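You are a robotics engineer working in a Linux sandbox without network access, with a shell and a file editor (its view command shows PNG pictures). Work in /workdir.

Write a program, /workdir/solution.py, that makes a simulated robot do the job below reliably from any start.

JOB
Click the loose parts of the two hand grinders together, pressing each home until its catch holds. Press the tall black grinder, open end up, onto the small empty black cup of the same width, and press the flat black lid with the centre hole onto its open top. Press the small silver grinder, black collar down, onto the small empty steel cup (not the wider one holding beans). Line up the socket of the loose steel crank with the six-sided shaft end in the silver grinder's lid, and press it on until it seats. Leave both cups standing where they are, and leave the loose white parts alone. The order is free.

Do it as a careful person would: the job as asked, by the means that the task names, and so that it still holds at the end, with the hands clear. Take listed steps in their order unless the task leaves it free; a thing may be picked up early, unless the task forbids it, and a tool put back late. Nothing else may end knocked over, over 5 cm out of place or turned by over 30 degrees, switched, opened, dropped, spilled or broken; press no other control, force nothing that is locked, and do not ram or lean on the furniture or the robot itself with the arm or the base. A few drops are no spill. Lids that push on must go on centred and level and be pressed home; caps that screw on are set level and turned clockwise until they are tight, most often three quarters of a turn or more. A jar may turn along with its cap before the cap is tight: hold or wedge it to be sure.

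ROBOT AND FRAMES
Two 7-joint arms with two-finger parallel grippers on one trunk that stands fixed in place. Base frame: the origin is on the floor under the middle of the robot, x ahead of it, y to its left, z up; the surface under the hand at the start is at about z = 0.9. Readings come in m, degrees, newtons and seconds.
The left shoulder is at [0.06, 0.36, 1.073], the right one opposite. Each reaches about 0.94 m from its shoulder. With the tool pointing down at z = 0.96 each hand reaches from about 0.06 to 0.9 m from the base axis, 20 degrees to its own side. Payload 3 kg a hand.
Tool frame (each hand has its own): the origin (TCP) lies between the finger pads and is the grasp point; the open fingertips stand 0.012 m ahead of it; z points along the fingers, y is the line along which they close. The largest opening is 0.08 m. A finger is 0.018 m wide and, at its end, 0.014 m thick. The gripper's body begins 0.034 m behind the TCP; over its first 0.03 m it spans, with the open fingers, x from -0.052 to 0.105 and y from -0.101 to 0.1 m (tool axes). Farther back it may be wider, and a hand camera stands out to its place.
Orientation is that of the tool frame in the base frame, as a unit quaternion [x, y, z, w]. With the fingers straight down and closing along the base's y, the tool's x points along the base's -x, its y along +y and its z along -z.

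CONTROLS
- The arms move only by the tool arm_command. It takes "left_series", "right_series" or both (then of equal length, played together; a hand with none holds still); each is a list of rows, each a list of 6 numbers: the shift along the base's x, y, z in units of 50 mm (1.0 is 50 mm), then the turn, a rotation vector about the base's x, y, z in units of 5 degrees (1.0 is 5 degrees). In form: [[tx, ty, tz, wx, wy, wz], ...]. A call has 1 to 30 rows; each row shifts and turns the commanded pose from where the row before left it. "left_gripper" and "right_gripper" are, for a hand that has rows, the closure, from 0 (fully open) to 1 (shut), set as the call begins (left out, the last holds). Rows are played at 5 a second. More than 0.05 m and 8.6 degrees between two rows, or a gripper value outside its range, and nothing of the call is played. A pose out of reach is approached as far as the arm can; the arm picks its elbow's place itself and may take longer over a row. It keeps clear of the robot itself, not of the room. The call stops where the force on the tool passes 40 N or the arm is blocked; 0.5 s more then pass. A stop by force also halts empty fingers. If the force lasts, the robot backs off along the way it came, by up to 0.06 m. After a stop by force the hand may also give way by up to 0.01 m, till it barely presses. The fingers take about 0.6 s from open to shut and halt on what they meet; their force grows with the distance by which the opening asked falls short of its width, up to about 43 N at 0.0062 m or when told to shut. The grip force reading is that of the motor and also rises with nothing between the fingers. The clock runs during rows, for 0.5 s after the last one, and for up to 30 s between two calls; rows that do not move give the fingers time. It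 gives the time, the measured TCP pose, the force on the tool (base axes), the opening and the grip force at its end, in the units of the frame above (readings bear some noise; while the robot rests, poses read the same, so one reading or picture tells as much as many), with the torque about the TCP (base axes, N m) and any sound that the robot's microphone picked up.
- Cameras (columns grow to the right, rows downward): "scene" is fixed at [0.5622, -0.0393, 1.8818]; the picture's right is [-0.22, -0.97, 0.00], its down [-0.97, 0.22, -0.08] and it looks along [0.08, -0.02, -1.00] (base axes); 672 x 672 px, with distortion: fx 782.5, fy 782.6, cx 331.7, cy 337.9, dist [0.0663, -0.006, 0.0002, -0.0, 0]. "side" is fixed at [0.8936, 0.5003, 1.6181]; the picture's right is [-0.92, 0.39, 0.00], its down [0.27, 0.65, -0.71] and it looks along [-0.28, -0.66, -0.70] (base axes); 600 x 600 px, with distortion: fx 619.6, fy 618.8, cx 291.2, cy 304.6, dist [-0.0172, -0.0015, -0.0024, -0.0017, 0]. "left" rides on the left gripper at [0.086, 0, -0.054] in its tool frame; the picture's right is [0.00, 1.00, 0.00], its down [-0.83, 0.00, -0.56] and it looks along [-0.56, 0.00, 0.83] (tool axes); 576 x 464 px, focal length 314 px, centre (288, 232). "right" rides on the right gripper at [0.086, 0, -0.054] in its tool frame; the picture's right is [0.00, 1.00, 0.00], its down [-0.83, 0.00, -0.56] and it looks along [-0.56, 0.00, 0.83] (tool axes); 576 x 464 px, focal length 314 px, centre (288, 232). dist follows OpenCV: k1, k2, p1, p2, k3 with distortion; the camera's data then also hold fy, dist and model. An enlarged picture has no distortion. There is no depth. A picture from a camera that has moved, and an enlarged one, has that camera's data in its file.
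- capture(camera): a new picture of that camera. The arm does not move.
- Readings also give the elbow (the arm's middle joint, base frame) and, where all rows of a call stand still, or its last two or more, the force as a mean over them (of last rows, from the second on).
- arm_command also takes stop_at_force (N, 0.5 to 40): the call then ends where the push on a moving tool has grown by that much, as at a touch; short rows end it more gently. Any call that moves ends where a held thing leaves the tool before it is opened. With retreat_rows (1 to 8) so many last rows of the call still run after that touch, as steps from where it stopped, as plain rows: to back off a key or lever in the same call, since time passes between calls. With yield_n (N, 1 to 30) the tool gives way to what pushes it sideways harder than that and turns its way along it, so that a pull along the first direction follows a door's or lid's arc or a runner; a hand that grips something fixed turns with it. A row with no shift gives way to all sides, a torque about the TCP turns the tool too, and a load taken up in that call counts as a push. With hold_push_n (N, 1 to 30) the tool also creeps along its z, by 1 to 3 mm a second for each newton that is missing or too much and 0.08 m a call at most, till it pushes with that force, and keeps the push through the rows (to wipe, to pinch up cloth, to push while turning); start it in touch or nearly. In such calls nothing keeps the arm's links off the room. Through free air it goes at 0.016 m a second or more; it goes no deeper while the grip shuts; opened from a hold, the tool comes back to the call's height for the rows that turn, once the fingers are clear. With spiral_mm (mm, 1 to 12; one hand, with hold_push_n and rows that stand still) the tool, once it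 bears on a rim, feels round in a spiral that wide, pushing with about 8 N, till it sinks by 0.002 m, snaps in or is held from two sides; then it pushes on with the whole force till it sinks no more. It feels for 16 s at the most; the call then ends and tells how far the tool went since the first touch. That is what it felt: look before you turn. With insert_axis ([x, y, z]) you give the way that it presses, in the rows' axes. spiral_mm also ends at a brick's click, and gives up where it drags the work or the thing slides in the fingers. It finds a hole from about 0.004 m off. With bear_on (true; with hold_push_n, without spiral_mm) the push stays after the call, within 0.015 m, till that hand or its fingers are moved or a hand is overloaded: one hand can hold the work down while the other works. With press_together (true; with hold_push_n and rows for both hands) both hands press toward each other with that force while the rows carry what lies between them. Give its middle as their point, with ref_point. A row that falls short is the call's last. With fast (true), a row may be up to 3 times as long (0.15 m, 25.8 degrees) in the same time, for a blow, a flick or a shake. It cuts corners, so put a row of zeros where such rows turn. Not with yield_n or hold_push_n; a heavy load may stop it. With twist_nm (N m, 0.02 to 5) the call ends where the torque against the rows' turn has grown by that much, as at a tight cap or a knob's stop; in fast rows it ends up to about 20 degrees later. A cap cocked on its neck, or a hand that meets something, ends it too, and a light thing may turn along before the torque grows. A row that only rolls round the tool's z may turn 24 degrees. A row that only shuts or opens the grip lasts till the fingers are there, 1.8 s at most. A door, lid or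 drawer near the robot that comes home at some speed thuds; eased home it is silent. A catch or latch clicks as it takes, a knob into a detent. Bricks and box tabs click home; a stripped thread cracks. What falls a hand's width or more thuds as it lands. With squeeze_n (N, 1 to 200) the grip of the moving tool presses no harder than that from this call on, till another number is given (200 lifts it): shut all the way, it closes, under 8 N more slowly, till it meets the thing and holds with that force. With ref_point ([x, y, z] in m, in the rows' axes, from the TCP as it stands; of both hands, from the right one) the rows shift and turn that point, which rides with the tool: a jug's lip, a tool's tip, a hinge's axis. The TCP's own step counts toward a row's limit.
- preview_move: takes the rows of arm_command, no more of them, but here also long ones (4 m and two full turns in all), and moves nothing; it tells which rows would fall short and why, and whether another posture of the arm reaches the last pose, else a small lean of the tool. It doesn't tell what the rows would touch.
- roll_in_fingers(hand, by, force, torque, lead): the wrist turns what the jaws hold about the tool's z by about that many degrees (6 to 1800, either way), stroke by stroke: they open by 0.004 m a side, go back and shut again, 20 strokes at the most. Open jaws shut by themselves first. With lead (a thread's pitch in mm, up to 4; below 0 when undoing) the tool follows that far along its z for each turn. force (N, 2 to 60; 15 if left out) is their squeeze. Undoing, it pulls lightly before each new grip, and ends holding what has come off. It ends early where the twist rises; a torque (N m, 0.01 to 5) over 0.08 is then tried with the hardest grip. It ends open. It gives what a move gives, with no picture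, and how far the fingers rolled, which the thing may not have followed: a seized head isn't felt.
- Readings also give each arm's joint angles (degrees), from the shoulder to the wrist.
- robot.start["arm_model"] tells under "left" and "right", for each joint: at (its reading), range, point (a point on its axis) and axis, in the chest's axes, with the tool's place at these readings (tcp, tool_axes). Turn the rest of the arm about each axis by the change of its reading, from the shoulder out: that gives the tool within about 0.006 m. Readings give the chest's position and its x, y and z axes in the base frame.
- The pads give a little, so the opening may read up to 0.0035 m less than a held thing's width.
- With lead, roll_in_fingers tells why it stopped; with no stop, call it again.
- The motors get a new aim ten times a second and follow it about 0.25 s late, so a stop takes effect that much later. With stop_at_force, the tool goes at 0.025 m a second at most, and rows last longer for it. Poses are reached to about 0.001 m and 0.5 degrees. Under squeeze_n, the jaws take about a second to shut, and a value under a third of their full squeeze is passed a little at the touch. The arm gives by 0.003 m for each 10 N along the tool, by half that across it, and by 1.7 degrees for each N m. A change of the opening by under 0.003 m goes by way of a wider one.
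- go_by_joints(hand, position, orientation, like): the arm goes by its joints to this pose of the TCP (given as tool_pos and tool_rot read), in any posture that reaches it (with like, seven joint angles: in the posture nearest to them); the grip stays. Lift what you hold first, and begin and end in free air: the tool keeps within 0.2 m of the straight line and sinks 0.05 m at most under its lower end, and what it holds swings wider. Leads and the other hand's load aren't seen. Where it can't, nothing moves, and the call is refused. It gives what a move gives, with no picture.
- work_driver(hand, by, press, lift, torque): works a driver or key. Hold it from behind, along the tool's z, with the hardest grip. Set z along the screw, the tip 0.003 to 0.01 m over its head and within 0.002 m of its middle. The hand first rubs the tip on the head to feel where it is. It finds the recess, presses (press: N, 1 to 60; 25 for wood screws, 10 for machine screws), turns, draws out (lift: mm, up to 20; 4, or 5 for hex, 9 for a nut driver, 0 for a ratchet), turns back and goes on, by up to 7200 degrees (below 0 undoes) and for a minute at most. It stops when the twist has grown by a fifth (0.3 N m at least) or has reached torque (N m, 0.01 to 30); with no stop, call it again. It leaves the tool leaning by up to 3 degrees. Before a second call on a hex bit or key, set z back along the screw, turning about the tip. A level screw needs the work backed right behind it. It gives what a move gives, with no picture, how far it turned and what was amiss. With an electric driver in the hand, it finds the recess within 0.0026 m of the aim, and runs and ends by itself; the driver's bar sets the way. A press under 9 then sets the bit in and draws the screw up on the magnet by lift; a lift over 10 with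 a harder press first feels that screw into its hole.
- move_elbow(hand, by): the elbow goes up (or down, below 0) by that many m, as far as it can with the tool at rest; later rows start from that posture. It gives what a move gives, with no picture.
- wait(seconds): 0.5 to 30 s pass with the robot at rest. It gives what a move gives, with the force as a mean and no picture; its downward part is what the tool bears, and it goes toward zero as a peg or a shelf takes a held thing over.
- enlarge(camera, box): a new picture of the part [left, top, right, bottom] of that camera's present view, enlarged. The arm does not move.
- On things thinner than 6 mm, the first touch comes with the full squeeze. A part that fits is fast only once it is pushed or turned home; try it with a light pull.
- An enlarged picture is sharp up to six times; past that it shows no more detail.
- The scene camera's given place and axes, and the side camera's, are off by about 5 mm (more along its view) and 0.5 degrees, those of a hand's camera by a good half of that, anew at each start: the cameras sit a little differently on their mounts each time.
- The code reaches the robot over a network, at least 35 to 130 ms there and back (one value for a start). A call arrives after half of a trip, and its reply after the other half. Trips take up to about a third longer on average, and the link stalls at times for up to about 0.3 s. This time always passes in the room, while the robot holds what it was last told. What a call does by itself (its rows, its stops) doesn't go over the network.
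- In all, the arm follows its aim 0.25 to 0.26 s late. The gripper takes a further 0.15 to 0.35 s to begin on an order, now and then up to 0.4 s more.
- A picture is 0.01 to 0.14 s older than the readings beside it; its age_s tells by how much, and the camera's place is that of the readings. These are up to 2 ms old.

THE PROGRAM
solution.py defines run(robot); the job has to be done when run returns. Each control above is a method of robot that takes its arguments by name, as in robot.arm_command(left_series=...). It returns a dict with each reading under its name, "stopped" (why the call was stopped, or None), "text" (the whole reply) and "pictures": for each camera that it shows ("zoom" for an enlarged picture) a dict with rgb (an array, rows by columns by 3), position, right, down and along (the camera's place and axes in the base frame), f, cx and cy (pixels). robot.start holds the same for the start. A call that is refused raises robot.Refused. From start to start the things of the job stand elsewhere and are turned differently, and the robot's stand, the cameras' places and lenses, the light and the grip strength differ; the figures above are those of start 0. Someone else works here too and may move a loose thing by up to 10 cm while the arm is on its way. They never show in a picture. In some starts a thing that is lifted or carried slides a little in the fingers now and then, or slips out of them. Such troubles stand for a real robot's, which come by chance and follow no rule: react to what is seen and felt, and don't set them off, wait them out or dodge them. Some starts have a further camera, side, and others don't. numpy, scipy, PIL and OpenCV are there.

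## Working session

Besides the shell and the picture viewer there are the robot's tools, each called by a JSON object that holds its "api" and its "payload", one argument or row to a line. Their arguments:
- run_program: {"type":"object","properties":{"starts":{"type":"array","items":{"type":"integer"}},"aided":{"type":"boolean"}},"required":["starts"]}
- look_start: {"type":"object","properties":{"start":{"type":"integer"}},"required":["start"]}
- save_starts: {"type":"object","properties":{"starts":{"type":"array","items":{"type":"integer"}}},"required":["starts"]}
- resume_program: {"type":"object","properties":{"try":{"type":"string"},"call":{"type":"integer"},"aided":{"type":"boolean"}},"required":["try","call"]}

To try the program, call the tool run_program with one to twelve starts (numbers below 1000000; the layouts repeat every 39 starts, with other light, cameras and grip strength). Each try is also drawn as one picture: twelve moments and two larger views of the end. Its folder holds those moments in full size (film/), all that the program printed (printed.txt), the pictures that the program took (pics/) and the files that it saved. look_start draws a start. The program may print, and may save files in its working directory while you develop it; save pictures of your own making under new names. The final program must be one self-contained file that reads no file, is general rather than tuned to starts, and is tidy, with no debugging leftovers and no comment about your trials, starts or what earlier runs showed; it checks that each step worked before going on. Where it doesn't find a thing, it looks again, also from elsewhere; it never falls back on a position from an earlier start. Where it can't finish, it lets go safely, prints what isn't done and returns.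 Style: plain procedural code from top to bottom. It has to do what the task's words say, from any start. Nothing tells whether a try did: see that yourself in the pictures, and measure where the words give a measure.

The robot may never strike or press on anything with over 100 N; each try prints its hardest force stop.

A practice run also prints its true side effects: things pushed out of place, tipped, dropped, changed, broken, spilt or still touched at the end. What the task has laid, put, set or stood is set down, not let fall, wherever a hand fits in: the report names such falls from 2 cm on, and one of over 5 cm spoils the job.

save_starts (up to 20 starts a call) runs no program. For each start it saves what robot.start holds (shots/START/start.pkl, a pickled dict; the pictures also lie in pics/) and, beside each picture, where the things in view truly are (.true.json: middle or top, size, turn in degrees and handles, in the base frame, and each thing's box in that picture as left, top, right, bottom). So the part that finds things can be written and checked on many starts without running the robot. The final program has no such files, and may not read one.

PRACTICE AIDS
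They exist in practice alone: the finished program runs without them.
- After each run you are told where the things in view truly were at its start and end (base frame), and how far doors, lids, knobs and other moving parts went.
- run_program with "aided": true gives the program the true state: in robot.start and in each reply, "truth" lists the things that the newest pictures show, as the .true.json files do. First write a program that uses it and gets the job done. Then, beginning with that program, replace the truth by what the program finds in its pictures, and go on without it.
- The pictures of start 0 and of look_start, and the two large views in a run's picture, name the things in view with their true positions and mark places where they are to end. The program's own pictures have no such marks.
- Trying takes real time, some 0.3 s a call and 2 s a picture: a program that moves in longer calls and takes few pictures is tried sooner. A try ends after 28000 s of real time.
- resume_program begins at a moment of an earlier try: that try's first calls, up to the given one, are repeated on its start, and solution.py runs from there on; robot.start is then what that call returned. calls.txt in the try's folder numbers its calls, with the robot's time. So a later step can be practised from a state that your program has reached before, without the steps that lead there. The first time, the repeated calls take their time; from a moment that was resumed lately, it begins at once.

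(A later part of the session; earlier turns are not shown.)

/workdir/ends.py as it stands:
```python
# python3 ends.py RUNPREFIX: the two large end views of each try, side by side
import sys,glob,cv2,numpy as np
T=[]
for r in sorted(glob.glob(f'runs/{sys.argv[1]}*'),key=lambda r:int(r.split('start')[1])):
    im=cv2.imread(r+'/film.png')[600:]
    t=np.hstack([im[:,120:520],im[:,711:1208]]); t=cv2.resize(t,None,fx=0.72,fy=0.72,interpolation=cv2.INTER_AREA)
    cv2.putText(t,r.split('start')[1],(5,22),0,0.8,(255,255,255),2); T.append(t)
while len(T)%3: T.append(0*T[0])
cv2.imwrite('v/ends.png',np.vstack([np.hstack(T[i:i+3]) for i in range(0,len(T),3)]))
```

```bash
cd /workdir && python3 ends.py 072 && ls runs/072_start150 && cat runs/072_start150/printed.txt && grep -n -i "click\|snap" runs/072_start150/calls.txt | cut -c1-260 | head -20; sed -n 1,12p runs/072_start149/calls.txt | cut -c1-220; ls runs/072_start149/pics | head -30
```

```text
calls.txt
film
film.png
pics
printed.txt
solution.py
the black grinder has clicked onto the black cup
the lid has clicked onto the black grinder
the silver grinder has clicked onto the steel cup
setback: the crank slipped out of the fingers
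the crank has clicked onto the silver grinder
1 2.5 s arm_command
2 5.3 s arm_command
3 5.3 s capture
4 5.5 s capture
5 6.9 s arm_command
6 9.0 s arm_command
7 9.1 s capture
8 12.1 s arm_command
9 12.1 s capture
10 18.5 s arm_command
11 18.6 s capture
12 21.6 s arm_command
000_left.json
000_left.png
000_right.json
000_right.png
000_scene.json
000_scene.png
000_side.json
000_side.png
004_scene.json
004_scene.png
005_side.json
005_side.png
008_left.json
008_left.png
011_left.json
011_left.png
014_left.json
014_left.png
017_left.json
017_left.png
022_right.json
022_right.png
025_right.json
025_right.png
028_right.json
028_right.png
030_right.json
030_right.png
035_zoom.json
035_zoom.png
```

View /workdir/v/ends.png

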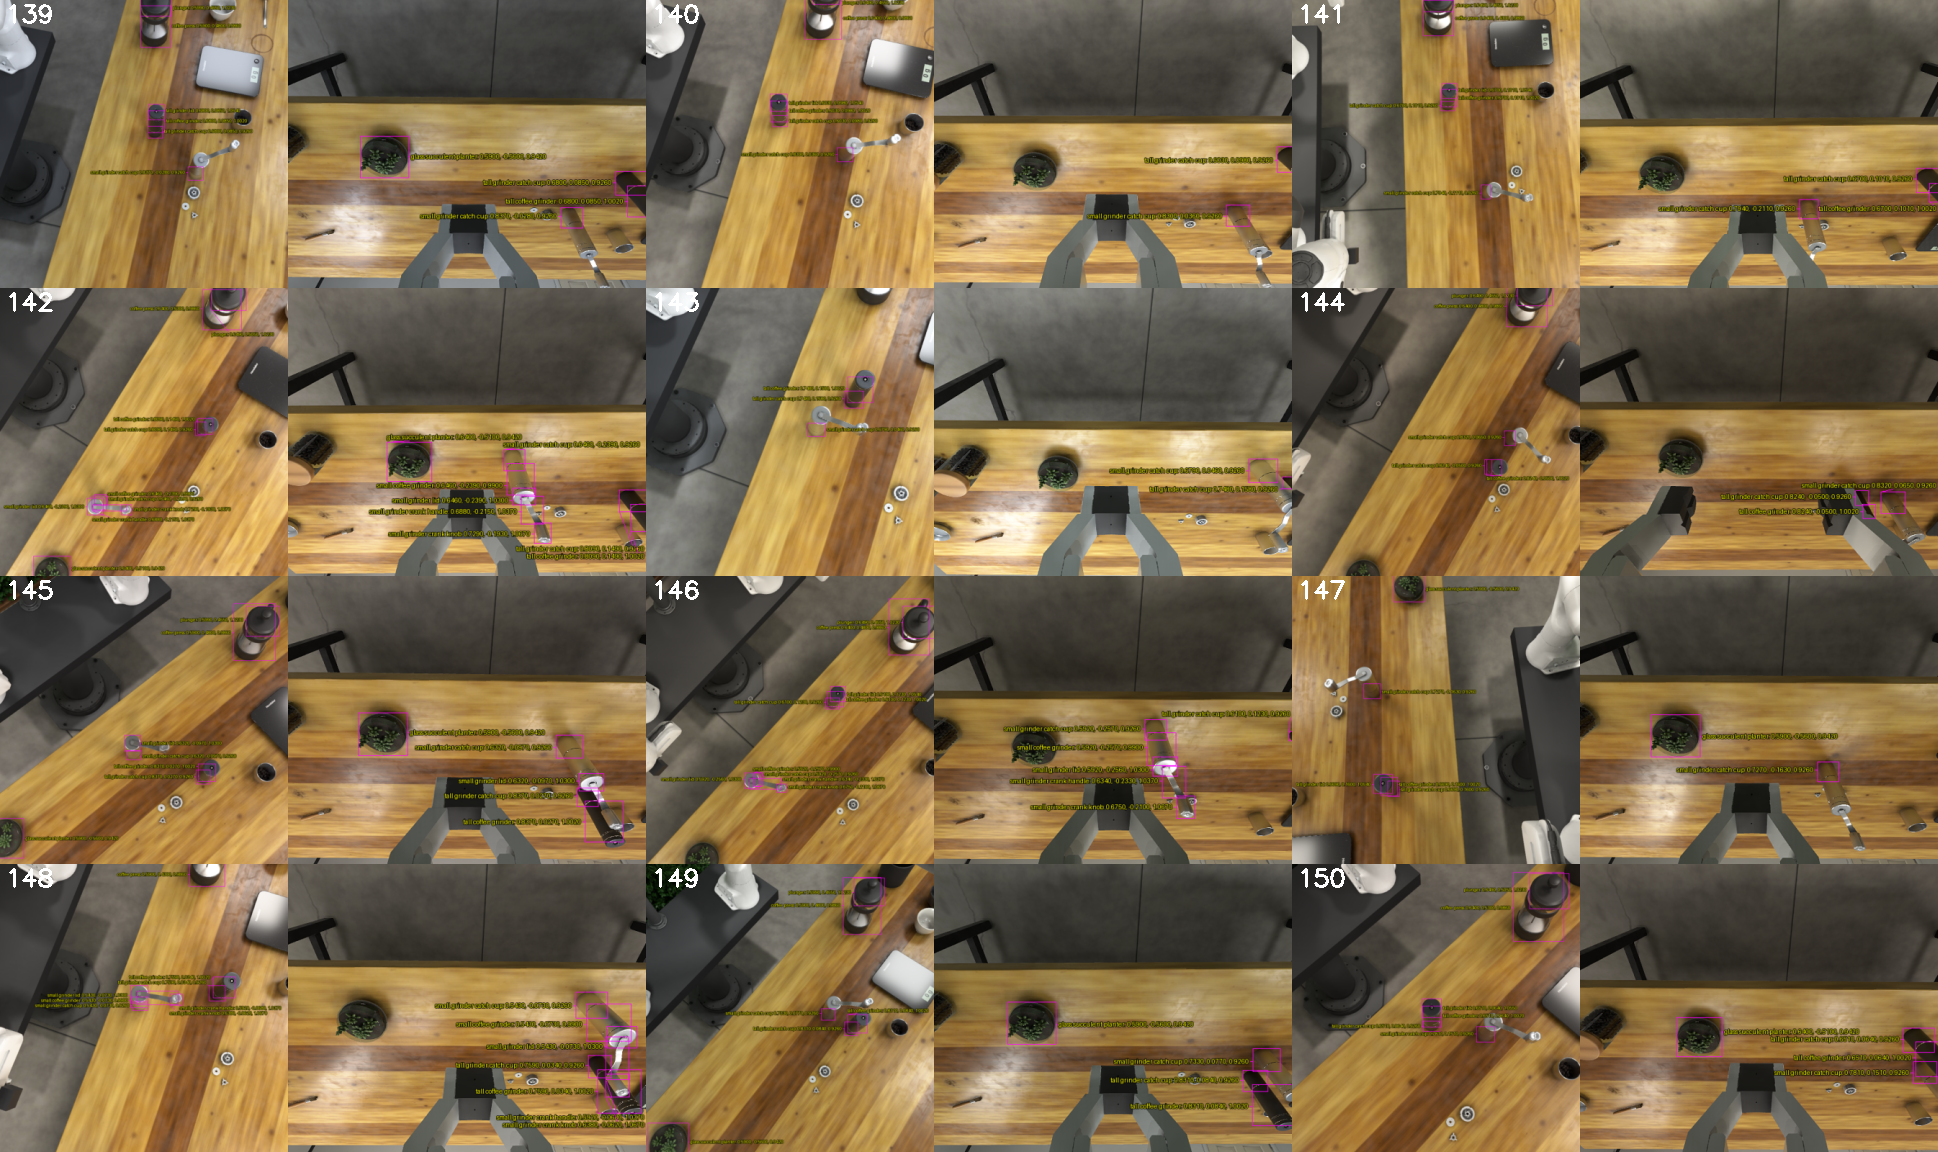

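```bash
cd /workdir && ls runs/072_start150/film runs/072_start149/film; ls runs/072_start150/pics | grep png | tr '\n' ' '; cat src/e_run.py
```

```text
runs/072_start149/film:
00_0s.png
01_19s.png
02_42s.png
03_81s.png
04_135s.png
05_168s.png
06_208s.png
07_285s.png
08_356s.png
09_441s.png
10_518s.png
11_619s.png

runs/072_start150/film:
00_0s.png
01_20s.png
02_42s.png
03_82s.png
04_139s.png
05_171s.png
06_216s.png
07_259s.png
08_326s.png
09_411s.png
10_480s.png
11_579s.png
000_left.png 000_right.png 000_scene.png 000_side.png 004_scene.png 005_side.png 008_left.png 011_left.png 014_left.png 016_left.png 021_right.png 024_right.png 027_right.png 029_right.png 034_zoom.png 036_zoom.png 039_zoom.png 041_zoom.png 044_zoom.png 046_zoom.png 049_zoom.png 052_zoom.png 054_zoom.png 059_zoom.png 062_zoom.png 064_zoom.png 066_zoom.png 069_zoom.png 071_zoom.png 073_zoom.png 076_zoom.png 078_zoom.png 081_zoom.png 083_zoom.png 087_zoom.png 091_zoom.png 094_zoom.png 097_zoom.png 098_zoom.png 122_zoom.png 124_zoom.png 126_zoom.png 129_zoom.png 132_zoom.png 140_zoom.png 144_zoom.png 145_zoom.png 170_zoom.png 172_zoom.png 174_zoom.png 177_zoom.png 180_zoom.png 184_zoom.png 189_zoom.png 190_zoom.png 204_zoom.png 206_zoom.png 209_zoom.png 211_zoom.png 214_zoom.png 220_zoom.png 227_scene.png 228_side.png 231_left.png 233_left.png 235_left.png 237_left.png 242_right.png 244_right.png 246_right.png 248_right.png 252_zoom.png 254_zoom.png 259_zoom.png 261_zoom.png 263_zoom.png 265_zoom.png 268_zoom.png 274_zoom.png 279_zoom.png 281_zoom.png 282_zoom.png 

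# ---------------------------------------------------------------- the job

def begin(robot):
    shape = level_grid(*AREA, 0, COARSE).shape[:2]
    state.update(reply=robot.start, lens=robot.start["pictures"], clicks=0, table=0.9, tables=[], things={},
                 loose=set(SEAT), held=dict.fromkeys(HANDS), mount={hand: np.zeros(6) for hand in HANDS},
                 calibrated=set(), clutter=np.zeros(shape, bool), doubts=[], unreached=[], setbacks=0,
                 random=np.random.default_rng(0))
    state["aim"] = {hand: tool_pose(hand) for hand in HANDS}
    map_room(np.zeros(shape))


def holding_hand():
    return next((hand for hand in HANDS if state["held"][hand]), None)


def recover(robot):
    """Go on after a setback that has left a part in a hand, or perhaps on top of its seat."""
    hand = holding_hand()
    if not hand:
        clear_seat(robot, *state.pop("lost over seat"))
    elif follow_seat(robot, hand) and state["held"][hand]["aside"] is None:
        measure_seat(robot, hand, state["held"][hand]["name"], tool_angles(hand, *tool_pose(hand))[0])
        fit_in(robot, hand)
    else:
        put_down(robot, hand)


def work(robot):
    """Find the things and join them; raises at the first step that does not work."""
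    survey(robot)
    if len(state["things"]) < len(HEIGHT):
        survey(robot, second=True)
    for name in open_jobs():
        if name == "lid" and abs(state["things"][name]["axes"][2, 2]) < 0.5:
            tip_lid(robot)
        elif "grinder" not in name and is_fallen(name):
            set_upright(robot, name)
    for _ in range(8):
        choice = next_choice()
        fetch(robot, choice)
        (fit_in if choice["aside"] is None else put_down)(robot, choice["hand"])
        if not state["loose"]:
            return
    raise RuntimeError("the parts were only moved about")


def finish(robot):
    """Let go of what is still held, bring both hands clear, and tell what is not done."""
    for hand in HANDS:
        try:
            if state["held"][hand]:
                put_down(robot, hand)
        except (RuntimeError, robot.Refused) as trouble:
            print(trouble)
        if state["held"][hand]:
            lower(robot, hand, tool_pose(hand)[0][2] - state["table"], 4, step=0.005)
            release(robot, hand)
        try:
            rise(robot, hand)
            park(robot, hand)
        except (RuntimeError, robot.Refused) as trouble:
            print(trouble)
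    for name in sorted(state["loose"]):
        print(f"not done: the {name} is not on the {SEAT[name]}")


def run(robot):
    begin(robot)
    while state["loose"] and state["setbacks"] < PATIENCE:
        try:
            (recover if holding_hand() or "lost over seat" in state else work)(robot)
        except (RuntimeError, ValueError, KeyError, robot.Refused) as trouble:
            print("setback:", trouble)
            print("ERR", repr(trouble) if isinstance(trouble, KeyError) else trouble)  #DBG
            state["setbacks"] += 1
    finish(robot)
    capture(robot, "scene"); print("END", state["loose"], state["setbacks"], state["clicks"], " " * 3000)  #DBG
```

View /workdir/runs/072_start150/film.png

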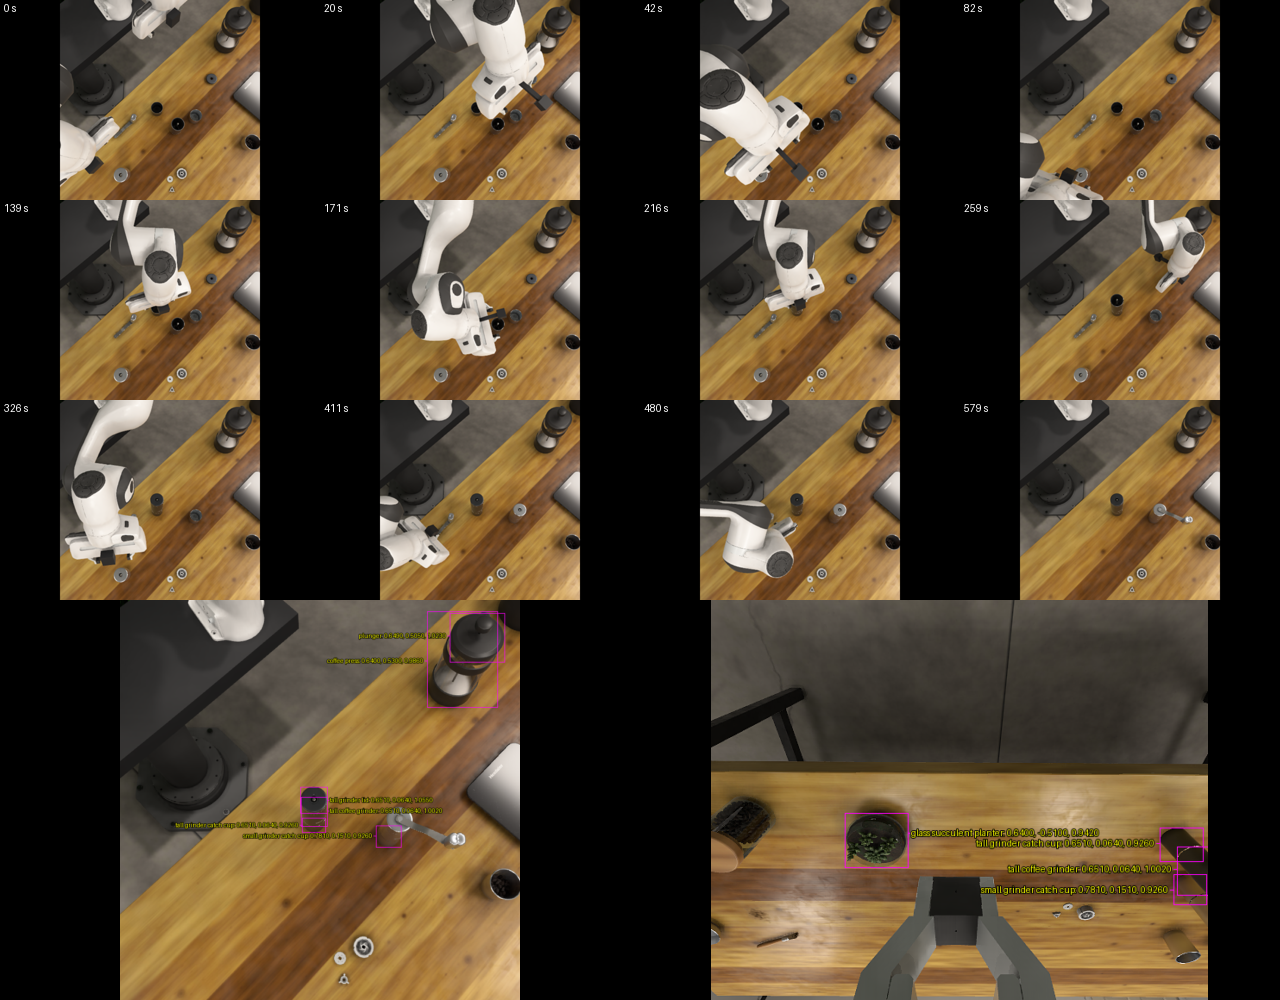

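{"api": "run_program", "payload": {
  "starts": [151,152,153,154,155,156,157,158,159,160,161,162]
}}

```text
start 151: the program ran to its end; ended at 701 s after 394 calls; force stops 0; side effects: none; picture: runs/073_start151/film.png
truly, at the start (base frame, m): tall grinder catch cup middle [0.895, 0.085, 0.926], turned 138.0 degrees; tall coffee grinder middle [0.81, 0.01, 0.973], turned 90.0 degrees; small grinder catch cup middle [0.649, -0.242, 0.926], turned -155.0 degrees; small grinder hex drive middle [0.79, -0.25, 0.998], turned 90.0 degrees; small grinder crank handle middle [0.66, -0.131, 0.902], turned 90.0 degrees; small grinder lid middle [0.79, -0.25, 1.0], turned 90.0 degrees; small grinder crank knob middle [0.66, -0.08, 0.923], turned to -0.0 degrees (shut 0.0, open 360.0); small coffee grinder middle [0.79, -0.25, 0.961], turned 90.0 degrees; tall grinder shaft middle [0.81, 0.01, 0.957], turned to -0.0 degrees (shut 0.0, open 360.0)
truly, at the end (base frame, m): tall grinder catch cup middle [0.894, 0.085, 0.926], turned 138.0 degrees; tall coffee grinder middle [0.894, 0.085, 1.002], turned 114.0 degrees; small grinder catch cup middle [0.649, -0.241, 0.926], turned -155.0 degrees; small grinder hex drive middle [0.649, -0.241, 1.027], turned 90.0 degrees; small grinder lid middle [0.649, -0.241, 1.03], turned 90.0 degrees; plunger middle [0.699, 0.455, 1.023], turned 110.0 degrees; small coffee grinder middle [0.649, -0.241, 0.99], turned 90.0 degrees; small grinder crank handle middle [0.691, -0.218, 1.037], turned 29.0 degrees; small grinder crank knob middle [0.732, -0.195, 1.067], turned to 0.1 degrees (shut 0.0, open 360.0); coffee press middle [0.69, 0.48, 0.986], turned 110.0 degrees
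truly, parts that move: small grinder crank knob turns from 0 (shut) to 360 (open) degrees: -0 at the start, -0 to 0.1 on the way, 0.1 at the end; tall grinder shaft turns from 0 (shut) to 360 (open) degrees: -0 at the start, -0 to -0 on the way, -0 at the end; tall grinder burr spring slides from 0 (shut) to 2 (open) mm: 0 at the start, 0 to 0 on the way, 0 at the end; small grinder shaft turns from 0 (shut) to 360 (open) degrees: -0 at the start, -0 to -0 on the way, -0 at the end
the black grinder has clicked onto the black cup
the lid has clicked onto the black grinder
the silver grinder has clicked onto the steel cup
the crank has clicked onto the silver grinder

start 152: the program ran to its end; ended at 456 s after 231 calls; force stops 0; side effects: none; picture: runs/073_start152/film.png
truly, at the start (base frame, m): tall grinder catch cup middle [0.807, 0.22, 0.926], turned -37.0 degrees; tall coffee grinder middle [0.76, 0.01, 0.973], turned 90.0 degrees; small grinder catch cup middle [0.617, -0.021, 0.926], turned -18.0 degrees; small grinder hex drive middle [0.74, -0.25, 0.998], turned 90.0 degrees; small grinder lid middle [0.74, -0.25, 1.0], turned 90.0 degrees; small coffee grinder middle [0.74, -0.25, 0.961], turned 90.0 degrees; small grinder crank handle middle [0.61, -0.131, 0.902], turned 90.0 degrees; small grinder crank knob middle [0.61, -0.08, 0.923], turned to -0.0 degrees (shut 0.0, open 360.0); tall grinder shaft middle [0.76, 0.01, 0.957], turned to -0.0 degrees (shut 0.0, open 360.0); plunger middle [0.649, 0.455, 1.023], turned 110.0 degrees; tall grinder lid middle [0.72, 0.28, 0.906], turned 90.0 degrees; tall grinder ring burr middle [0.76, 0.01, 0.918], turned 90.0 degrees; tall grinder cone burr middle [0.76, 0.01,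 0.918], turned 90.0 degrees; small grinder click washer middle [0.875, -0.142, 0.902], turned 105.0 degrees; glass succulent planter middle [0.64, -0.56, 0.942], turned 90.0 degrees; coffee press middle [0.64, 0.48, 0.986], turned 110.0 degrees
truly, at the end (base frame, m): tall grinder catch cup middle [0.807, 0.22, 0.926], turned -37.0 degrees; tall coffee grinder middle [0.807, 0.22, 1.002], turned 102.0 degrees; small grinder catch cup middle [0.617, -0.021, 0.926], turned -18.0 degrees; small grinder hex drive middle [0.617, -0.021, 1.027], turned 114.0 degrees; plunger middle [0.649, 0.455, 1.023], turned 110.0 degrees; coffee press middle [0.64, 0.48, 0.986], turned 110.0 degrees
truly, parts that move: small grinder crank knob turns from 0 (shut) to 360 (open) degrees: -0 at the start, -0 to 0.1 on the way, 0.1 at the end; tall grinder shaft turns from 0 (shut) to 360 (open) degrees: -0 at the start, -0 to -0 on the way, -0 at the end; kitchen scale tare button slides from 0 (shut) to 2 (open) mm: -0 at the start, -0 to -0 on the way, -0 at the end
the black grinder has clicked onto the black cup
the lid has clicked onto the black grinder
the silver grinder has clicked onto the steel cup
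the crank has clicked onto the silver grinder

start 153: the program ran to its end; ended at 640 s after 336 calls; force stops 0; side effects: none; picture: runs/073_start153/film.png
truly, at the start (base frame, m): tall grinder catch cup middle [0.879, 0.245, 0.926], turned 103.0 degrees; tall coffee grinder middle [0.76, 0.06, 0.973], turned 90.0 degrees; small grinder catch cup middle [0.661, -0.251, 0.926], turned 111.0 degrees; small grinder lid middle [0.74, -0.2, 1.0], turned 90.0 degrees; small coffee grinder middle [0.74, -0.2, 0.961], turned 90.0 degrees; small grinder crank handle middle [0.61, -0.081, 0.902], turned 90.0 degrees; small grinder crank knob middle [0.61, -0.03, 0.923], turned to -0.0 degrees (shut 0.0, open 360.0); plunger middle [0.649, 0.505, 1.023], turned 110.0 degrees; glass succulent planter middle [0.64, -0.51, 0.942], turned 90.0 degrees; tall grinder lid middle [0.72, 0.33, 0.906], turned 90.0 degrees; coffee press middle [0.64, 0.53, 0.986], turned 110.0 degrees
truly, at the end (base frame, m): tall grinder catch cup middle [0.865, 0.154, 0.926], turned 111.0 degrees; tall coffee grinder middle [0.865, 0.154, 1.002], turned 114.0 degrees; small grinder catch cup middle [0.661, -0.252, 0.926], turned 111.0 degrees; small grinder hex drive middle [0.661, -0.252, 1.027], turned 90.0 degrees; plunger middle [0.649, 0.505, 1.023], turned 110.0 degrees; small grinder lid middle [0.661, -0.252, 1.03], turned 90.0 degrees; small coffee grinder middle [0.661, -0.252, 0.99], turned 90.0 degrees; small grinder crank handle middle [0.704, -0.229, 1.037], turned 28.0 degrees; coffee press middle [0.64, 0.53, 0.986], turned 110.0 degrees; small grinder crank knob middle [0.745, -0.207, 1.067], turned to -0.1 degrees (shut 0.0, open 360.0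); glass succulent planter middle [0.64, -0.51, 0.942], turned 90.0 degrees
truly, parts that move: small grinder crank knob turns from 0 (shut) to 360 (open) degrees: -0 at the start, -0.1 to -0 on the way, -0.1 at the end; tall grinder shaft turns from 0 (shut) to 360 (open) degrees: -0 at the start, -0 to -0 on the way, 0 at the end; kitchen scale tare button slides from 0 (shut) to 2 (open) mm: -0 at the start, -0 to -0 on the way, -0 at the end; tall grinder burr spring slides from 0 (shut) to 2 (open) mm: 0 at the start, 0 to 0.1 on the way, 0 at the end; small grinder shaft turns from 0 (shut) to 360 (open) degrees: 0 at the start, 0 to 0 on the way, 0 at the end
setback: the black cup is not where it was seen
the silver grinder has clicked onto the steel cup
the black grinder has clicked onto the black cup
the lid has clicked onto the black grinder
the crank has clicked onto the silver grinder

start 154: the program ran to its end; ended at 506 s after 268 calls; force stops 0; side effects: none; picture: runs/073_start154/film.png
truly, at the start (base frame, m): tall grinder catch cup middle [0.635, 0.129, 0.926], turned 123.0 degrees; tall coffee grinder middle [0.76, -0.04, 0.973], turned 90.0 degrees; small grinder catch cup middle [0.635, 0.047, 0.926], turned 72.0 degrees; small grinder hex drive middle [0.74, -0.3, 0.998], turned 90.0 degrees; small grinder lid middle [0.74, -0.3, 1.0], turned 90.0 degrees; small grinder crank handle middle [0.61, -0.181, 0.902], turned 90.0 degrees; small grinder crank knob middle [0.61, -0.13, 0.923], turned to -0.0 degrees (shut 0.0, open 360.0); small coffee grinder middle [0.74, -0.3, 0.961], turned 90.0 degrees; plunger middle [0.649, 0.405, 1.023], turned 110.0 degrees; coffee press middle [0.64, 0.43, 0.986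], turned 110.0 degrees; tall grinder shaft middle [0.76, -0.04, 0.957], turned to -0.0 degrees (shut 0.0, open 360.0); tall grinder lid middle [0.72, 0.23, 0.906], turned 90.0 degrees; tall grinder ring burr middle [0.76, -0.04, 0.918], turned 90.0 degrees; tall grinder cone burr middle [0.76, -0.04, 0.918], turned 90.0 degrees; glass succulent planter middle [0.64, -0.61, 0.942], turned 90.0 degrees; small grinder click washer middle [0.876, -0.191, 0.902], turned 105.0 degrees
truly, at the end (base frame, m): tall grinder catch cup middle [0.63, 0.128, 0.926], turned 124.0 degrees; tall coffee grinder middle [0.63, 0.128, 1.002], turned 103.0 degrees; small grinder catch cup middle [0.635, 0.047, 0.926], turned 73.0 degrees; small grinder hex drive middle [0.635, 0.047, 1.027], turned 138.0 degrees; plunger middle [0.649, 0.405, 1.023], turned 110.0 degrees; tall grinder lid middle [0.63, 0.128, 1.054], turned 75.0 degrees; coffee press middle [0.64, 0.43, 0.986], turned 110.0 degrees; tall grinder shaft middle [0.63, 0.128, 0.987], turned to 0.0 degrees (shut 0.0, open 360.0)
truly, parts that move: small grinder crank knob turns from 0 (shut) to 360 (open) degrees: -0 at the start, -0 to -0 on the way, -0 at the end; tall grinder shaft turns from 0 (shut) to 360 (open) degrees: -0 at the start, -0 to -0 on the way, 0 at the end; kitchen scale tare button slides from 0 (shut) to 2 (open) mm: -0 at the start, -0 to -0 on the way, -0 at the end
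the black grinder has clicked onto the black cup
the silver grinder has clicked onto the steel cup
the lid has clicked onto the black grinder
the crank has clicked onto the silver grinder

start 155: the program ran to its end; ended at 495 s after 249 calls; force stops 0; side effects: none; picture: runs/073_start155/film.png
truly, at the start (base frame, m): tall grinder catch cup middle [0.9, 0.149, 0.926], turned -158.0 degrees; tall coffee grinder middle [0.76, 0.01, 0.973], turned 90.0 degrees; small grinder catch cup middle [0.589, -0.325, 0.926], turned -167.0 degrees; small grinder lid middle [0.74, -0.25, 1.0], turned 90.0 degrees; small coffee grinder middle [0.74, -0.25, 0.961], turned 90.0 degrees; small grinder crank handle middle [0.61, -0.131, 0.902], turned 90.0 degrees; plunger middle [0.649, 0.455, 1.023], turned 110.0 degrees; small grinder crank knob middle [0.61, -0.08, 0.923], turned to -0.0 degrees (shut 0.0, open 360.0); tall grinder shaft middle [0.76, 0.01, 0.957], turned to -0.0 degrees (shut 0.0, open 360.0); tall grinder lid middle [0.72, 0.28, 0.906], turned 90.0 degrees; glass succulent planter middle [0.64, -0.56, 0.942], turned 90.0 degrees; tall grinder ring burr middle [0.76, 0.01, 0.918], turned 90.0 degrees; tall grinder cone burr middle [0.76, 0.01, 0.918], turned 90.0 degrees; coffee press middle [0.64, 0.48, 0.986], turned 110.0 degrees; small grinder click washer middle [0.875, -0.142, 0.902], turned 105.0 degrees
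truly, at the end (base frame, m): tall grinder catch cup middle [0.9, 0.149, 0.926], turned -158.0 degrees; tall coffee grinder middle [0.9, 0.149, 1.002], turned 90.0 degrees; small grinder catch cup middle [0.59, -0.325, 0.926], turned -167.0 degrees; small grinder hex drive middle [0.59, -0.325, 1.027], turned 77.0 degrees; small grinder lid middle [0.59, -0.325, 1.03], turned 78.0 degrees; small grinder crank handle middle [0.636, -0.311, 1.037], turned 17.0 degrees; small coffee grinder middle [0.59, -0.325, 0.99], turned 78.0 degrees; plunger middle [0.649, 0.455, 1.023], turned 110.0 degrees; small grinder crank knob middle [0.681, -0.297, 1.067], turned to 0.2 degrees (shut 0.0, open 360.0); coffee press middle [0.64, 0.48, 0.986], turned 110.0 degrees
truly, parts that move: small grinder crank knob turns from 0 (shut) to 360 (open) degrees: -0 at the start, -0 to 0.2 on the way, 0.2 at the end; tall grinder shaft turns from 0 (shut) to 360 (open) degrees: -0 at the start, -0 to -0 on the way, 0 at the end; tall grinder burr spring slides from 0 (shut) to 2 (open) mm: 0 at the start, 0 to 0 on the way, 0 at the end; small grinder shaft turns from 0 (shut) to 360 (open) degrees: -0 at the start, -0 to -0 on the way, -0 at the end
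the black grinder has clicked onto the black cup
the lid has clicked onto the black grinder
the silver grinder has clicked onto the steel cup
the crank has clicked onto the silver grinder

start 156: the program ran to its end; ended at 621 s after 318 calls; force stops 0; side effects: none; picture: runs/073_start156/film.png
truly, at the start (base frame, m): tall grinder catch cup middle [0.684, 0.136, 0.926], turned -163.0 degrees; tall coffee grinder middle [0.81, -0.04, 0.973], turned 90.0 degrees; small grinder catch cup middle [0.723, -0.033, 0.926], turned 100.0 degrees; small grinder hex drive middle [0.79, -0.3, 0.998], turned 90.0 degrees; small grinder lid middle [0.79, -0.3, 1.0], turned 90.0 degrees; small coffee grinder middle [0.79, -0.3, 0.961], turned 90.0 degrees; small grinder crank handle middle [0.66, -0.181, 0.902], turned 90.0 degrees; small grinder crank knob middle [0.66, -0.13, 0.923], turned to -0.0 degrees (shut 0.0, open 360.0); plunger middle [0.699, 0.405, 1.023], turned 110.0 degrees; glass succulent planter middle [0.69, -0.61, 0.942], turned 90.0 degrees; coffee press middle [0.69, 0.43, 0.986], turned 110.0 degrees; tall grinder lid middle [0.77, 0.23, 0.906], turned 90.0 degrees; tall grinder shaft middle [0.81, -0.04, 0.957], turned to -0.0 degrees (shut 0.0, open 360.0); tall grinder ring burr middle [0.81, -0.04, 0.918], turned 90.0 degrees; tall grinder cone burr middle [0.81, -0.04, 0.918], turned 90.0 degrees
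truly, at the end (base frame, m): tall grinder catch cup middle [0.658, 0.054, 0.926], turned -164.0 degrees; tall coffee grinder middle [0.658, 0.054, 1.002], turned 114.0 degrees; small grinder catch cup middle [0.723, -0.032, 0.926], turned 101.0 degrees; small grinder hex drive middle [0.723, -0.032, 1.027], turned 48.0 degrees; plunger middle [0.699, 0.405, 1.023], turned 110.0 degrees; coffee press middle [0.69, 0.43, 0.986], turned 110.0 degrees
truly, parts that move: small grinder crank knob turns from 0 (shut) to 360 (open) degrees: -0 at the start, -0 to 0.2 on the way, 0.2 at the end; tall grinder shaft turns from 0 (shut) to 360 (open) degrees: -0 at the start, -0 to -0 on the way, -0 at the end; small grinder shaft turns from 0 (shut) to 360 (open) degrees: -0 at the start, -0 to -0 on the way, -0 at the end; tall grinder burr spring slides from 0 (shut) to 2 (open) mm: 0 at the start, 0 to 0 on the way, 0 at the end
setback: the black cup is not where it was seen
the black grinder has clicked onto the black cup
the silver grinder has clicked onto the steel cup
the lid has clicked onto the black grinder
the crank has clicked onto the silver grinder

start 157: the program ran to its end; ended at 430 s after 215 calls; force stops 0; side effects: none; picture: runs/073_start157/film.png
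truly, at the start (base frame, m): tall grinder catch cup middle [0.67, 0.304, 0.926], turned -69.0 degrees; tall coffee grinder middle [0.81, 0.01, 0.973], turned 90.0 degrees; small grinder catch cup middle [0.698, -0.343, 0.926], turned 19.0 degrees; small grinder hex drive middle [0.79, -0.25, 0.998], turned 90.0 degrees; small grinder crank handle middle [0.66, -0.131, 0.902], turned 90.0 degrees; small grinder lid middle [0.79, -0.25, 1.0], turned 90.0 degrees; small grinder crank knob middle [0.66, -0.08, 0.923], turned to -0.0 degrees (shut 0.0, open 360.0); small coffee grinder middle [0.79, -0.25, 0.961], turned 90.0 degrees; plunger middle [0.699, 0.455, 1.023], turned 110.0 degrees; tall grinder shaft middle [0.81, 0.01, 0.957], turned to -0.0 degrees (shut 0.0, open 360.0); tall grinder lid middle [0.77, 0.28, 0.906], turned 90.0 degrees; glass succulent planter middle [0.69, -0.56, 0.942], turned 90.0 degrees; coffee press middle [0.69, 0.48, 0.986], turned 110.0 degrees
truly, at the end (base frame, m): tall grinder catch cup middle [0.669, 0.304, 0.926], turned -70.0 degrees; tall coffee grinder middle [0.669, 0.304, 1.002], turned 138.0 degrees; small grinder catch cup middle [0.698, -0.342, 0.926], turned 19.0 degrees; small grinder hex drive middle [0.698, -0.342, 1.027], turned 78.0 degrees; tall grinder lid middle [0.669, 0.304, 1.054], turned 114.0 degrees; small grinder lid middle [0.698, -0.342, 1.03], turned 78.0 degrees; plunger middle [0.699, 0.455, 1.023], turned 110.0 degrees; small coffee grinder middle [0.698, -0.342, 0.99], turned 78.0 degrees; small grinder crank handle middle [0.744, -0.328, 1.037], turned 18.0 degrees; coffee press middle [0.69, 0.48, 0.986], turned 110.0 degrees; small grinder crank knob middle [0.789, -0.314, 1.067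], turned to 0.1 degrees (shut 0.0, open 360.0)
truly, parts that move: small grinder crank knob turns from 0 (shut) to 360 (open) degrees: -0 at the start, -0 to 0.1 on the way, 0.1 at the end; tall grinder shaft turns from 0 (shut) to 360 (open) degrees: -0 at the start, -0 to -0 on the way, 0 at the end; kitchen scale tare button slides from 0 (shut) to 2 (open) mm: -0 at the start, -0 to -0 on the way, -0 at the end; tall grinder burr spring slides from 0 (shut) to 2 (open) mm: 0 at the start, 0 to 0 on the way, 0 at the end; small grinder shaft turns from 0 (shut) to 360 (open) degrees: -0 at the start, -0 to -0 on the way, -0 at the end
the black grinder has clicked onto the black cup
the lid has clicked onto the black grinder
the silver grinder has clicked onto the steel cup
the crank has clicked onto the silver grinder

start 158: the program ran to its end; ended at 498 s after 268 calls; force stops 0; side effects: none; picture: runs/073_start158/film.png
truly, at the start (base frame, m): tall grinder catch cup middle [0.894, 0.157, 0.926], turned -88.0 degrees; tall coffee grinder middle [0.76, 0.06, 0.973], turned 90.0 degrees; small grinder catch cup middle [0.881, -0.245, 0.926], turned -164.0 degrees; small grinder hex drive middle [0.74, -0.2, 0.998], turned 90.0 degrees; plunger middle [0.649, 0.505, 1.023], turned 110.0 degrees; small grinder lid middle [0.74, -0.2, 1.0], turned 90.0 degrees; tall grinder lid middle [0.72, 0.33, 0.906], turned 90.0 degrees; small coffee grinder middle [0.74, -0.2, 0.961], turned 90.0 degrees; small grinder crank handle middle [0.61, -0.081, 0.902], turned 90.0 degrees; tall grinder shaft middle [0.76, 0.06, 0.957], turned to -0.0 degrees (shut 0.0, open 360.0); coffee press middle [0.64, 0.53, 0.986], turned 110.0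 degrees; small grinder crank knob middle [0.61, -0.03, 0.923], turned to -0.0 degrees (shut 0.0, open 360.0); glass succulent planter middle [0.64, -0.51, 0.942], turned 90.0 degrees; tall grinder ring burr middle [0.76, 0.06, 0.918], turned 90.0 degrees; tall grinder cone burr middle [0.76, 0.06, 0.918], turned 90.0 degrees
truly, at the end (base frame, m): tall grinder catch cup middle [0.893, 0.157, 0.926], turned -88.0 degrees; tall coffee grinder middle [0.893, 0.157, 1.002], turned 90.0 degrees; small grinder catch cup middle [0.881, -0.244, 0.926], turned -164.0 degrees; small grinder hex drive middle [0.882, -0.244, 1.027], turned 90.0 degrees; plunger middle [0.649, 0.505, 1.023], turned 110.0 degrees; coffee press middle [0.64, 0.53, 0.986], turned 110.0 degrees; glass succulent planter middle [0.64, -0.51, 0.942], turned 90.0 degrees
truly, parts that move: tall grinder shaft turns from 0 (shut) to 360 (open) degrees: -0 at the start, -0 to -0 on the way, -0 at the end; small grinder crank knob turns from 0 (shut) to 360 (open) degrees: -0 at the start, -0.2 to -0 on the way, -0.2 at the end; small grinder shaft turns from 0 (shut) to 360 (open) degrees: -0 at the start, -0 to -0 on the way, -0 at the end; tall grinder burr spring slides from 0 (shut) to 2 (open) mm: 0 at the start, 0 to 0 on the way, 0 at the end
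the black grinder has clicked onto the black cup
the lid has clicked onto the black grinder
the silver grinder has clicked onto the steel cup
the crank has clicked onto the silver grinder

start 159: the program ran to its end; ended at 440 s after 224 calls; force stops 0; side effects: none; picture: runs/073_start159/film.png
truly, at the start (base frame, m): tall grinder catch cup middle [0.786, 0.103, 0.926], turned 44.0 degrees; tall coffee grinder middle [0.76, 0.01, 0.973], turned 90.0 degrees; small grinder catch cup middle [0.694, -0.333, 0.926], turned 87.0 degrees; small grinder hex drive middle [0.74, -0.25, 0.998], turned 90.0 degrees; plunger middle [0.649, 0.455, 1.023], turned 110.0 degrees; tall grinder lid middle [0.72, 0.28, 0.906], turned 90.0 degrees; small grinder lid middle [0.74, -0.25, 1.0], turned 90.0 degrees; coffee press middle [0.64, 0.48, 0.986], turned 110.0 degrees; small coffee grinder middle [0.74, -0.25, 0.961], turned 90.0 degrees; small grinder crank handle middle [0.61, -0.131, 0.902], turned 90.0 degrees; tall grinder shaft middle [0.76, 0.01, 0.957], turned to -0.0 degrees (shut 0.0, open 360.0); small grinder crank knob middle [0.61, -0.08, 0.923], turned to -0.0 degrees (shut 0.0, open 360.0); glass succulent planter middle [0.64, -0.56, 0.942], turned 90.0 degrees; kitchen scale middle [0.94, 0.36, 0.909], turned 90.0 degrees
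truly, at the end (base frame, m): tall grinder catch cup middle [0.786, 0.103, 0.926], turned 44.0 degrees; tall coffee grinder middle [0.786, 0.103, 1.002], turned 90.0 degrees; small grinder catch cup middle [0.694, -0.333, 0.926], turned 87.0 degrees; small grinder hex drive middle [0.695, -0.333, 1.027], turned 78.0 degrees; plunger middle [0.649, 0.455, 1.023], turned 110.0 degrees; small grinder lid middle [0.695, -0.333, 1.03], turned 78.0 degrees; coffee press middle [0.64, 0.48, 0.986], turned 110.0 degrees; small coffee grinder middle [0.695, -0.333, 0.99], turned 78.0 degrees; small grinder crank handle middle [0.741, -0.318, 1.037], turned 19.0 degrees; small grinder crank knob middle [0.785, -0.303, 1.067], turned to -0.2 degrees (shut 0.0, open 360.0)
truly, parts that move: tall grinder shaft turns from 0 (shut) to 360 (open) degrees: -0 at the start, -0 to -0 on the way, -0 at the end; small grinder crank knob turns from 0 (shut) to 360 (open) degrees: -0 at the start, -0.2 to -0 on the way, -0.2 at the end; kitchen scale tare button slides from 0 (shut) to 2 (open) mm: -0 at the start, -0 to -0 on the way, -0 at the end
the black grinder has clicked onto the black cup
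the lid has clicked onto the black grinder
the silver grinder has clicked onto the steel cup
the crank has clicked onto the silver grinder

start 160: the program ran to its end; ended at 571 s after 282 calls; force stops 0; side effects: none; picture: runs/073_start160/film.png
truly, at the start (base frame, m): tall grinder catch cup middle [0.758, 0.186, 0.926], turned 44.0 degrees; tall coffee grinder middle [0.76, 0.01, 0.973], turned 90.0 degrees; small grinder catch cup middle [0.891, -0.283, 0.926], turned -32.0 degrees; tall grinder shaft middle [0.76, 0.01, 0.957], turned to -0.0 degrees (shut 0.0, open 360.0); tall grinder lid middle [0.72, 0.28, 0.906], turned 90.0 degrees; tall grinder ring burr middle [0.76, 0.01, 0.918], turned 90.0 degrees; plunger middle [0.649, 0.455, 1.023], turned 110.0 degrees; small grinder crank knob middle [0.61, -0.08, 0.923], turned to -0.0 degrees (shut 0.0, open 360.0); small grinder lid middle [0.74, -0.25, 1.0], turned 90.0 degrees; coffee press middle [0.64, 0.48, 0.986], turned 110.0 degrees; small grinder crank handle middle [0.61, -0.131, 0.902], turned 90.0 degrees; small coffee grinder middle [0.74, -0.25, 0.961], turned 90.0 degrees; steel dosing cup middle [1.0, 0.17, 0.93], turned 90.0 degrees; small grinder ring burr middle [0.893, -0.096, 0.907], turned -12.0 degrees; small grinder cone burr middle [0.893, -0.096, 0.908], turned 110.0 degrees; kitchen scale middle [0.94, 0.36, 0.909], turned 90.0 degrees
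truly, at the end (base frame, m): tall grinder catch cup middle [0.758, 0.186, 0.926], turned 44.0 degrees; tall coffee grinder middle [0.758, 0.186, 1.002], turned 102.0 degrees; small grinder catch cup middle [0.891, -0.282, 0.926], turned -32.0 degrees; small grinder hex drive middle [0.891, -0.282, 1.027], turned 78.0 degrees; plunger middle [0.649, 0.455, 1.023], turned 110.0 degrees; coffee press middle [0.64, 0.48, 0.986], turned 110.0 degrees
truly, parts that move: tall grinder shaft turns from 0 (shut) to 360 (open) degrees: -0 at the start, -0 to -0 on the way, -0 at the end; small grinder crank knob turns from 0 (shut) to 360 (open) degrees: -0 at the start, -0.1 to -0 on the way, -0 at the end
the black grinder has clicked onto the black cup
the lid has clicked onto the black grinder
the silver grinder has clicked onto the steel cup
setback: the crank slipped out of the fingers
the crank has clicked onto the silver grinder

start 161: the program ran to its end; ended at 427 s after 219 calls; force stops 0; side effects: none; picture: runs/073_start161/film.png
truly, at the start (base frame, m): tall grinder catch cup middle [0.805, 0.278, 0.926], turned -154.0 degrees; tall coffee grinder middle [0.76, 0.06, 0.973], turned 90.0 degrees; small grinder catch cup middle [0.81, -0.278, 0.926], turned 0.0 degrees; small grinder hex drive middle [0.74, -0.2, 0.998], turned 90.0 degrees; small grinder lid middle [0.74, -0.2, 1.0], turned 90.0 degrees; small coffee grinder middle [0.74, -0.2, 0.961], turned 90.0 degrees; small grinder crank handle middle [0.61, -0.081, 0.902], turned 90.0 degrees; plunger middle [0.649, 0.505, 1.023], turned 110.0 degrees; small grinder crank knob middle [0.61, -0.03, 0.923], turned to -0.0 degrees (shut 0.0, open 360.0); tall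 grinder lid middle [0.72, 0.33, 0.906], turned 90.0 degrees; tall grinder shaft middle [0.76, 0.06, 0.957], turned to -0.0 degrees (shut 0.0, open 360.0); coffee press middle [0.64, 0.53, 0.986], turned 110.0 degrees; tall grinder ring burr middle [0.76, 0.06, 0.918], turned 90.0 degrees; tall grinder cone burr middle [0.76, 0.06, 0.918], turned 90.0 degrees; glass succulent planter middle [0.64, -0.51, 0.942], turned 90.0 degrees
truly, at the end (base frame, m): tall grinder catch cup middle [0.805, 0.278, 0.926], turned -154.0 degrees; tall coffee grinder middle [0.805, 0.278, 1.002], turned 102.0 degrees; small grinder catch cup middle [0.809, -0.279, 0.926], turned -1.0 degrees; small grinder hex drive middle [0.809, -0.279, 1.027], turned 89.0 degrees; plunger middle [0.649, 0.505, 1.023], turned 110.0 degrees; coffee press middle [0.64, 0.53, 0.986], turned 110.0 degrees; glass succulent planter middle [0.64, -0.51, 0.942], turned 90.0 degrees
truly, parts that move: small grinder crank knob turns from 0 (shut) to 360 (open) degrees: -0 at the start, -0 to -0 on the way, -0 at the end; tall grinder shaft turns from 0 (shut) to 360 (open) degrees: -0 at the start, -0 to -0 on the way, -0 at the end; kitchen scale tare button slides from 0 (shut) to 2 (open) mm: -0 at the start, -0 to -0 on the way, -0 at the end
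the black grinder has clicked onto the black cup
the lid has clicked onto the black grinder
the silver grinder has clicked onto the steel cup
the crank has clicked onto the silver grinder

start 162: the program ran to its end; ended at 560 s after 251 calls; force stops 0; side effects: none; picture: runs/073_start162/film.png
truly, at the start (base frame, m): tall grinder catch cup middle [0.678, 0.114, 0.926], turned 131.0 degrees; tall coffee grinder middle [0.71, 0.01, 0.973], turned 90.0 degrees; small grinder catch cup middle [0.614, -0.041, 0.926], turned -116.0 degrees; small grinder hex drive middle [0.69, -0.25, 0.998], turned 90.0 degrees; plunger middle [0.599, 0.455, 1.023], turned 110.0 degrees; tall grinder lid middle [0.67, 0.28, 0.906], turned 90.0 degrees; small grinder lid middle [0.69, -0.25, 1.0], turned 90.0 degrees; coffee press middle [0.59, 0.48, 0.986], turned 110.0 degrees; small coffee grinder middle [0.69, -0.25, 0.961], turned 90.0 degrees; tall grinder shaft middle [0.71, 0.01, 0.957], turned to -0.0 degrees (shut 0.0, open 360.0); small grinder crank handle middle [0.56, -0.131, 0.902], turned 90.0 degrees; small grinder crank knob middle [0.56, -0.08, 0.923], turned to -0.0 degrees (shut 0.0, open 360.0); glass succulent planter middle [0.59, -0.56, 0.942], turned 90.0 degrees; kitchen scale middle [0.89, 0.36, 0.909], turned 90.0 degrees
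truly, at the end (base frame, m): tall grinder catch cup middle [0.678, 0.114, 0.926], turned 131.0 degrees; tall coffee grinder middle [0.678, 0.114, 1.002], turned 90.0 degrees; small grinder catch cup middle [0.599, 0.028, 0.926], turned -115.0 degrees; small grinder hex drive middle [0.599, 0.028, 1.027], turned 114.0 degrees; plunger middle [0.599, 0.455, 1.023], turned 110.0 degrees; coffee press middle [0.59, 0.48, 0.986], turned 110.0 degrees; glass succulent planter middle [0.59, -0.56, 0.942], turned 90.0 degrees; tall grinder lid middle [0.678, 0.114, 1.054], turned 102.0 degrees
truly, parts that move: tall grinder shaft turns from 0 (shut) to 360 (open) degrees: -0 at the start, -0 to -0 on the way, -0 at the end; small grinder crank knob turns from 0 (shut) to 360 (open) degrees: -0 at the start, -0 to -0 on the way, 0 at the end; kitchen scale tare button slides from 0 (shut) to 2 (open) mm: -0 at the start, -0 to -0 on the way, -0 at the end; small grinder shaft turns from 0 (shut) to 360 (open) degrees: -0 at the start, -0 to -0 on the way, -0 at the end
setback: the steel cup is not where it was seen
the black grinder has clicked onto the black cup
the silver grinder has clicked onto the steel cup
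the lid has clicked onto the black grinder
the crank has clicked onto the silver grinder
```

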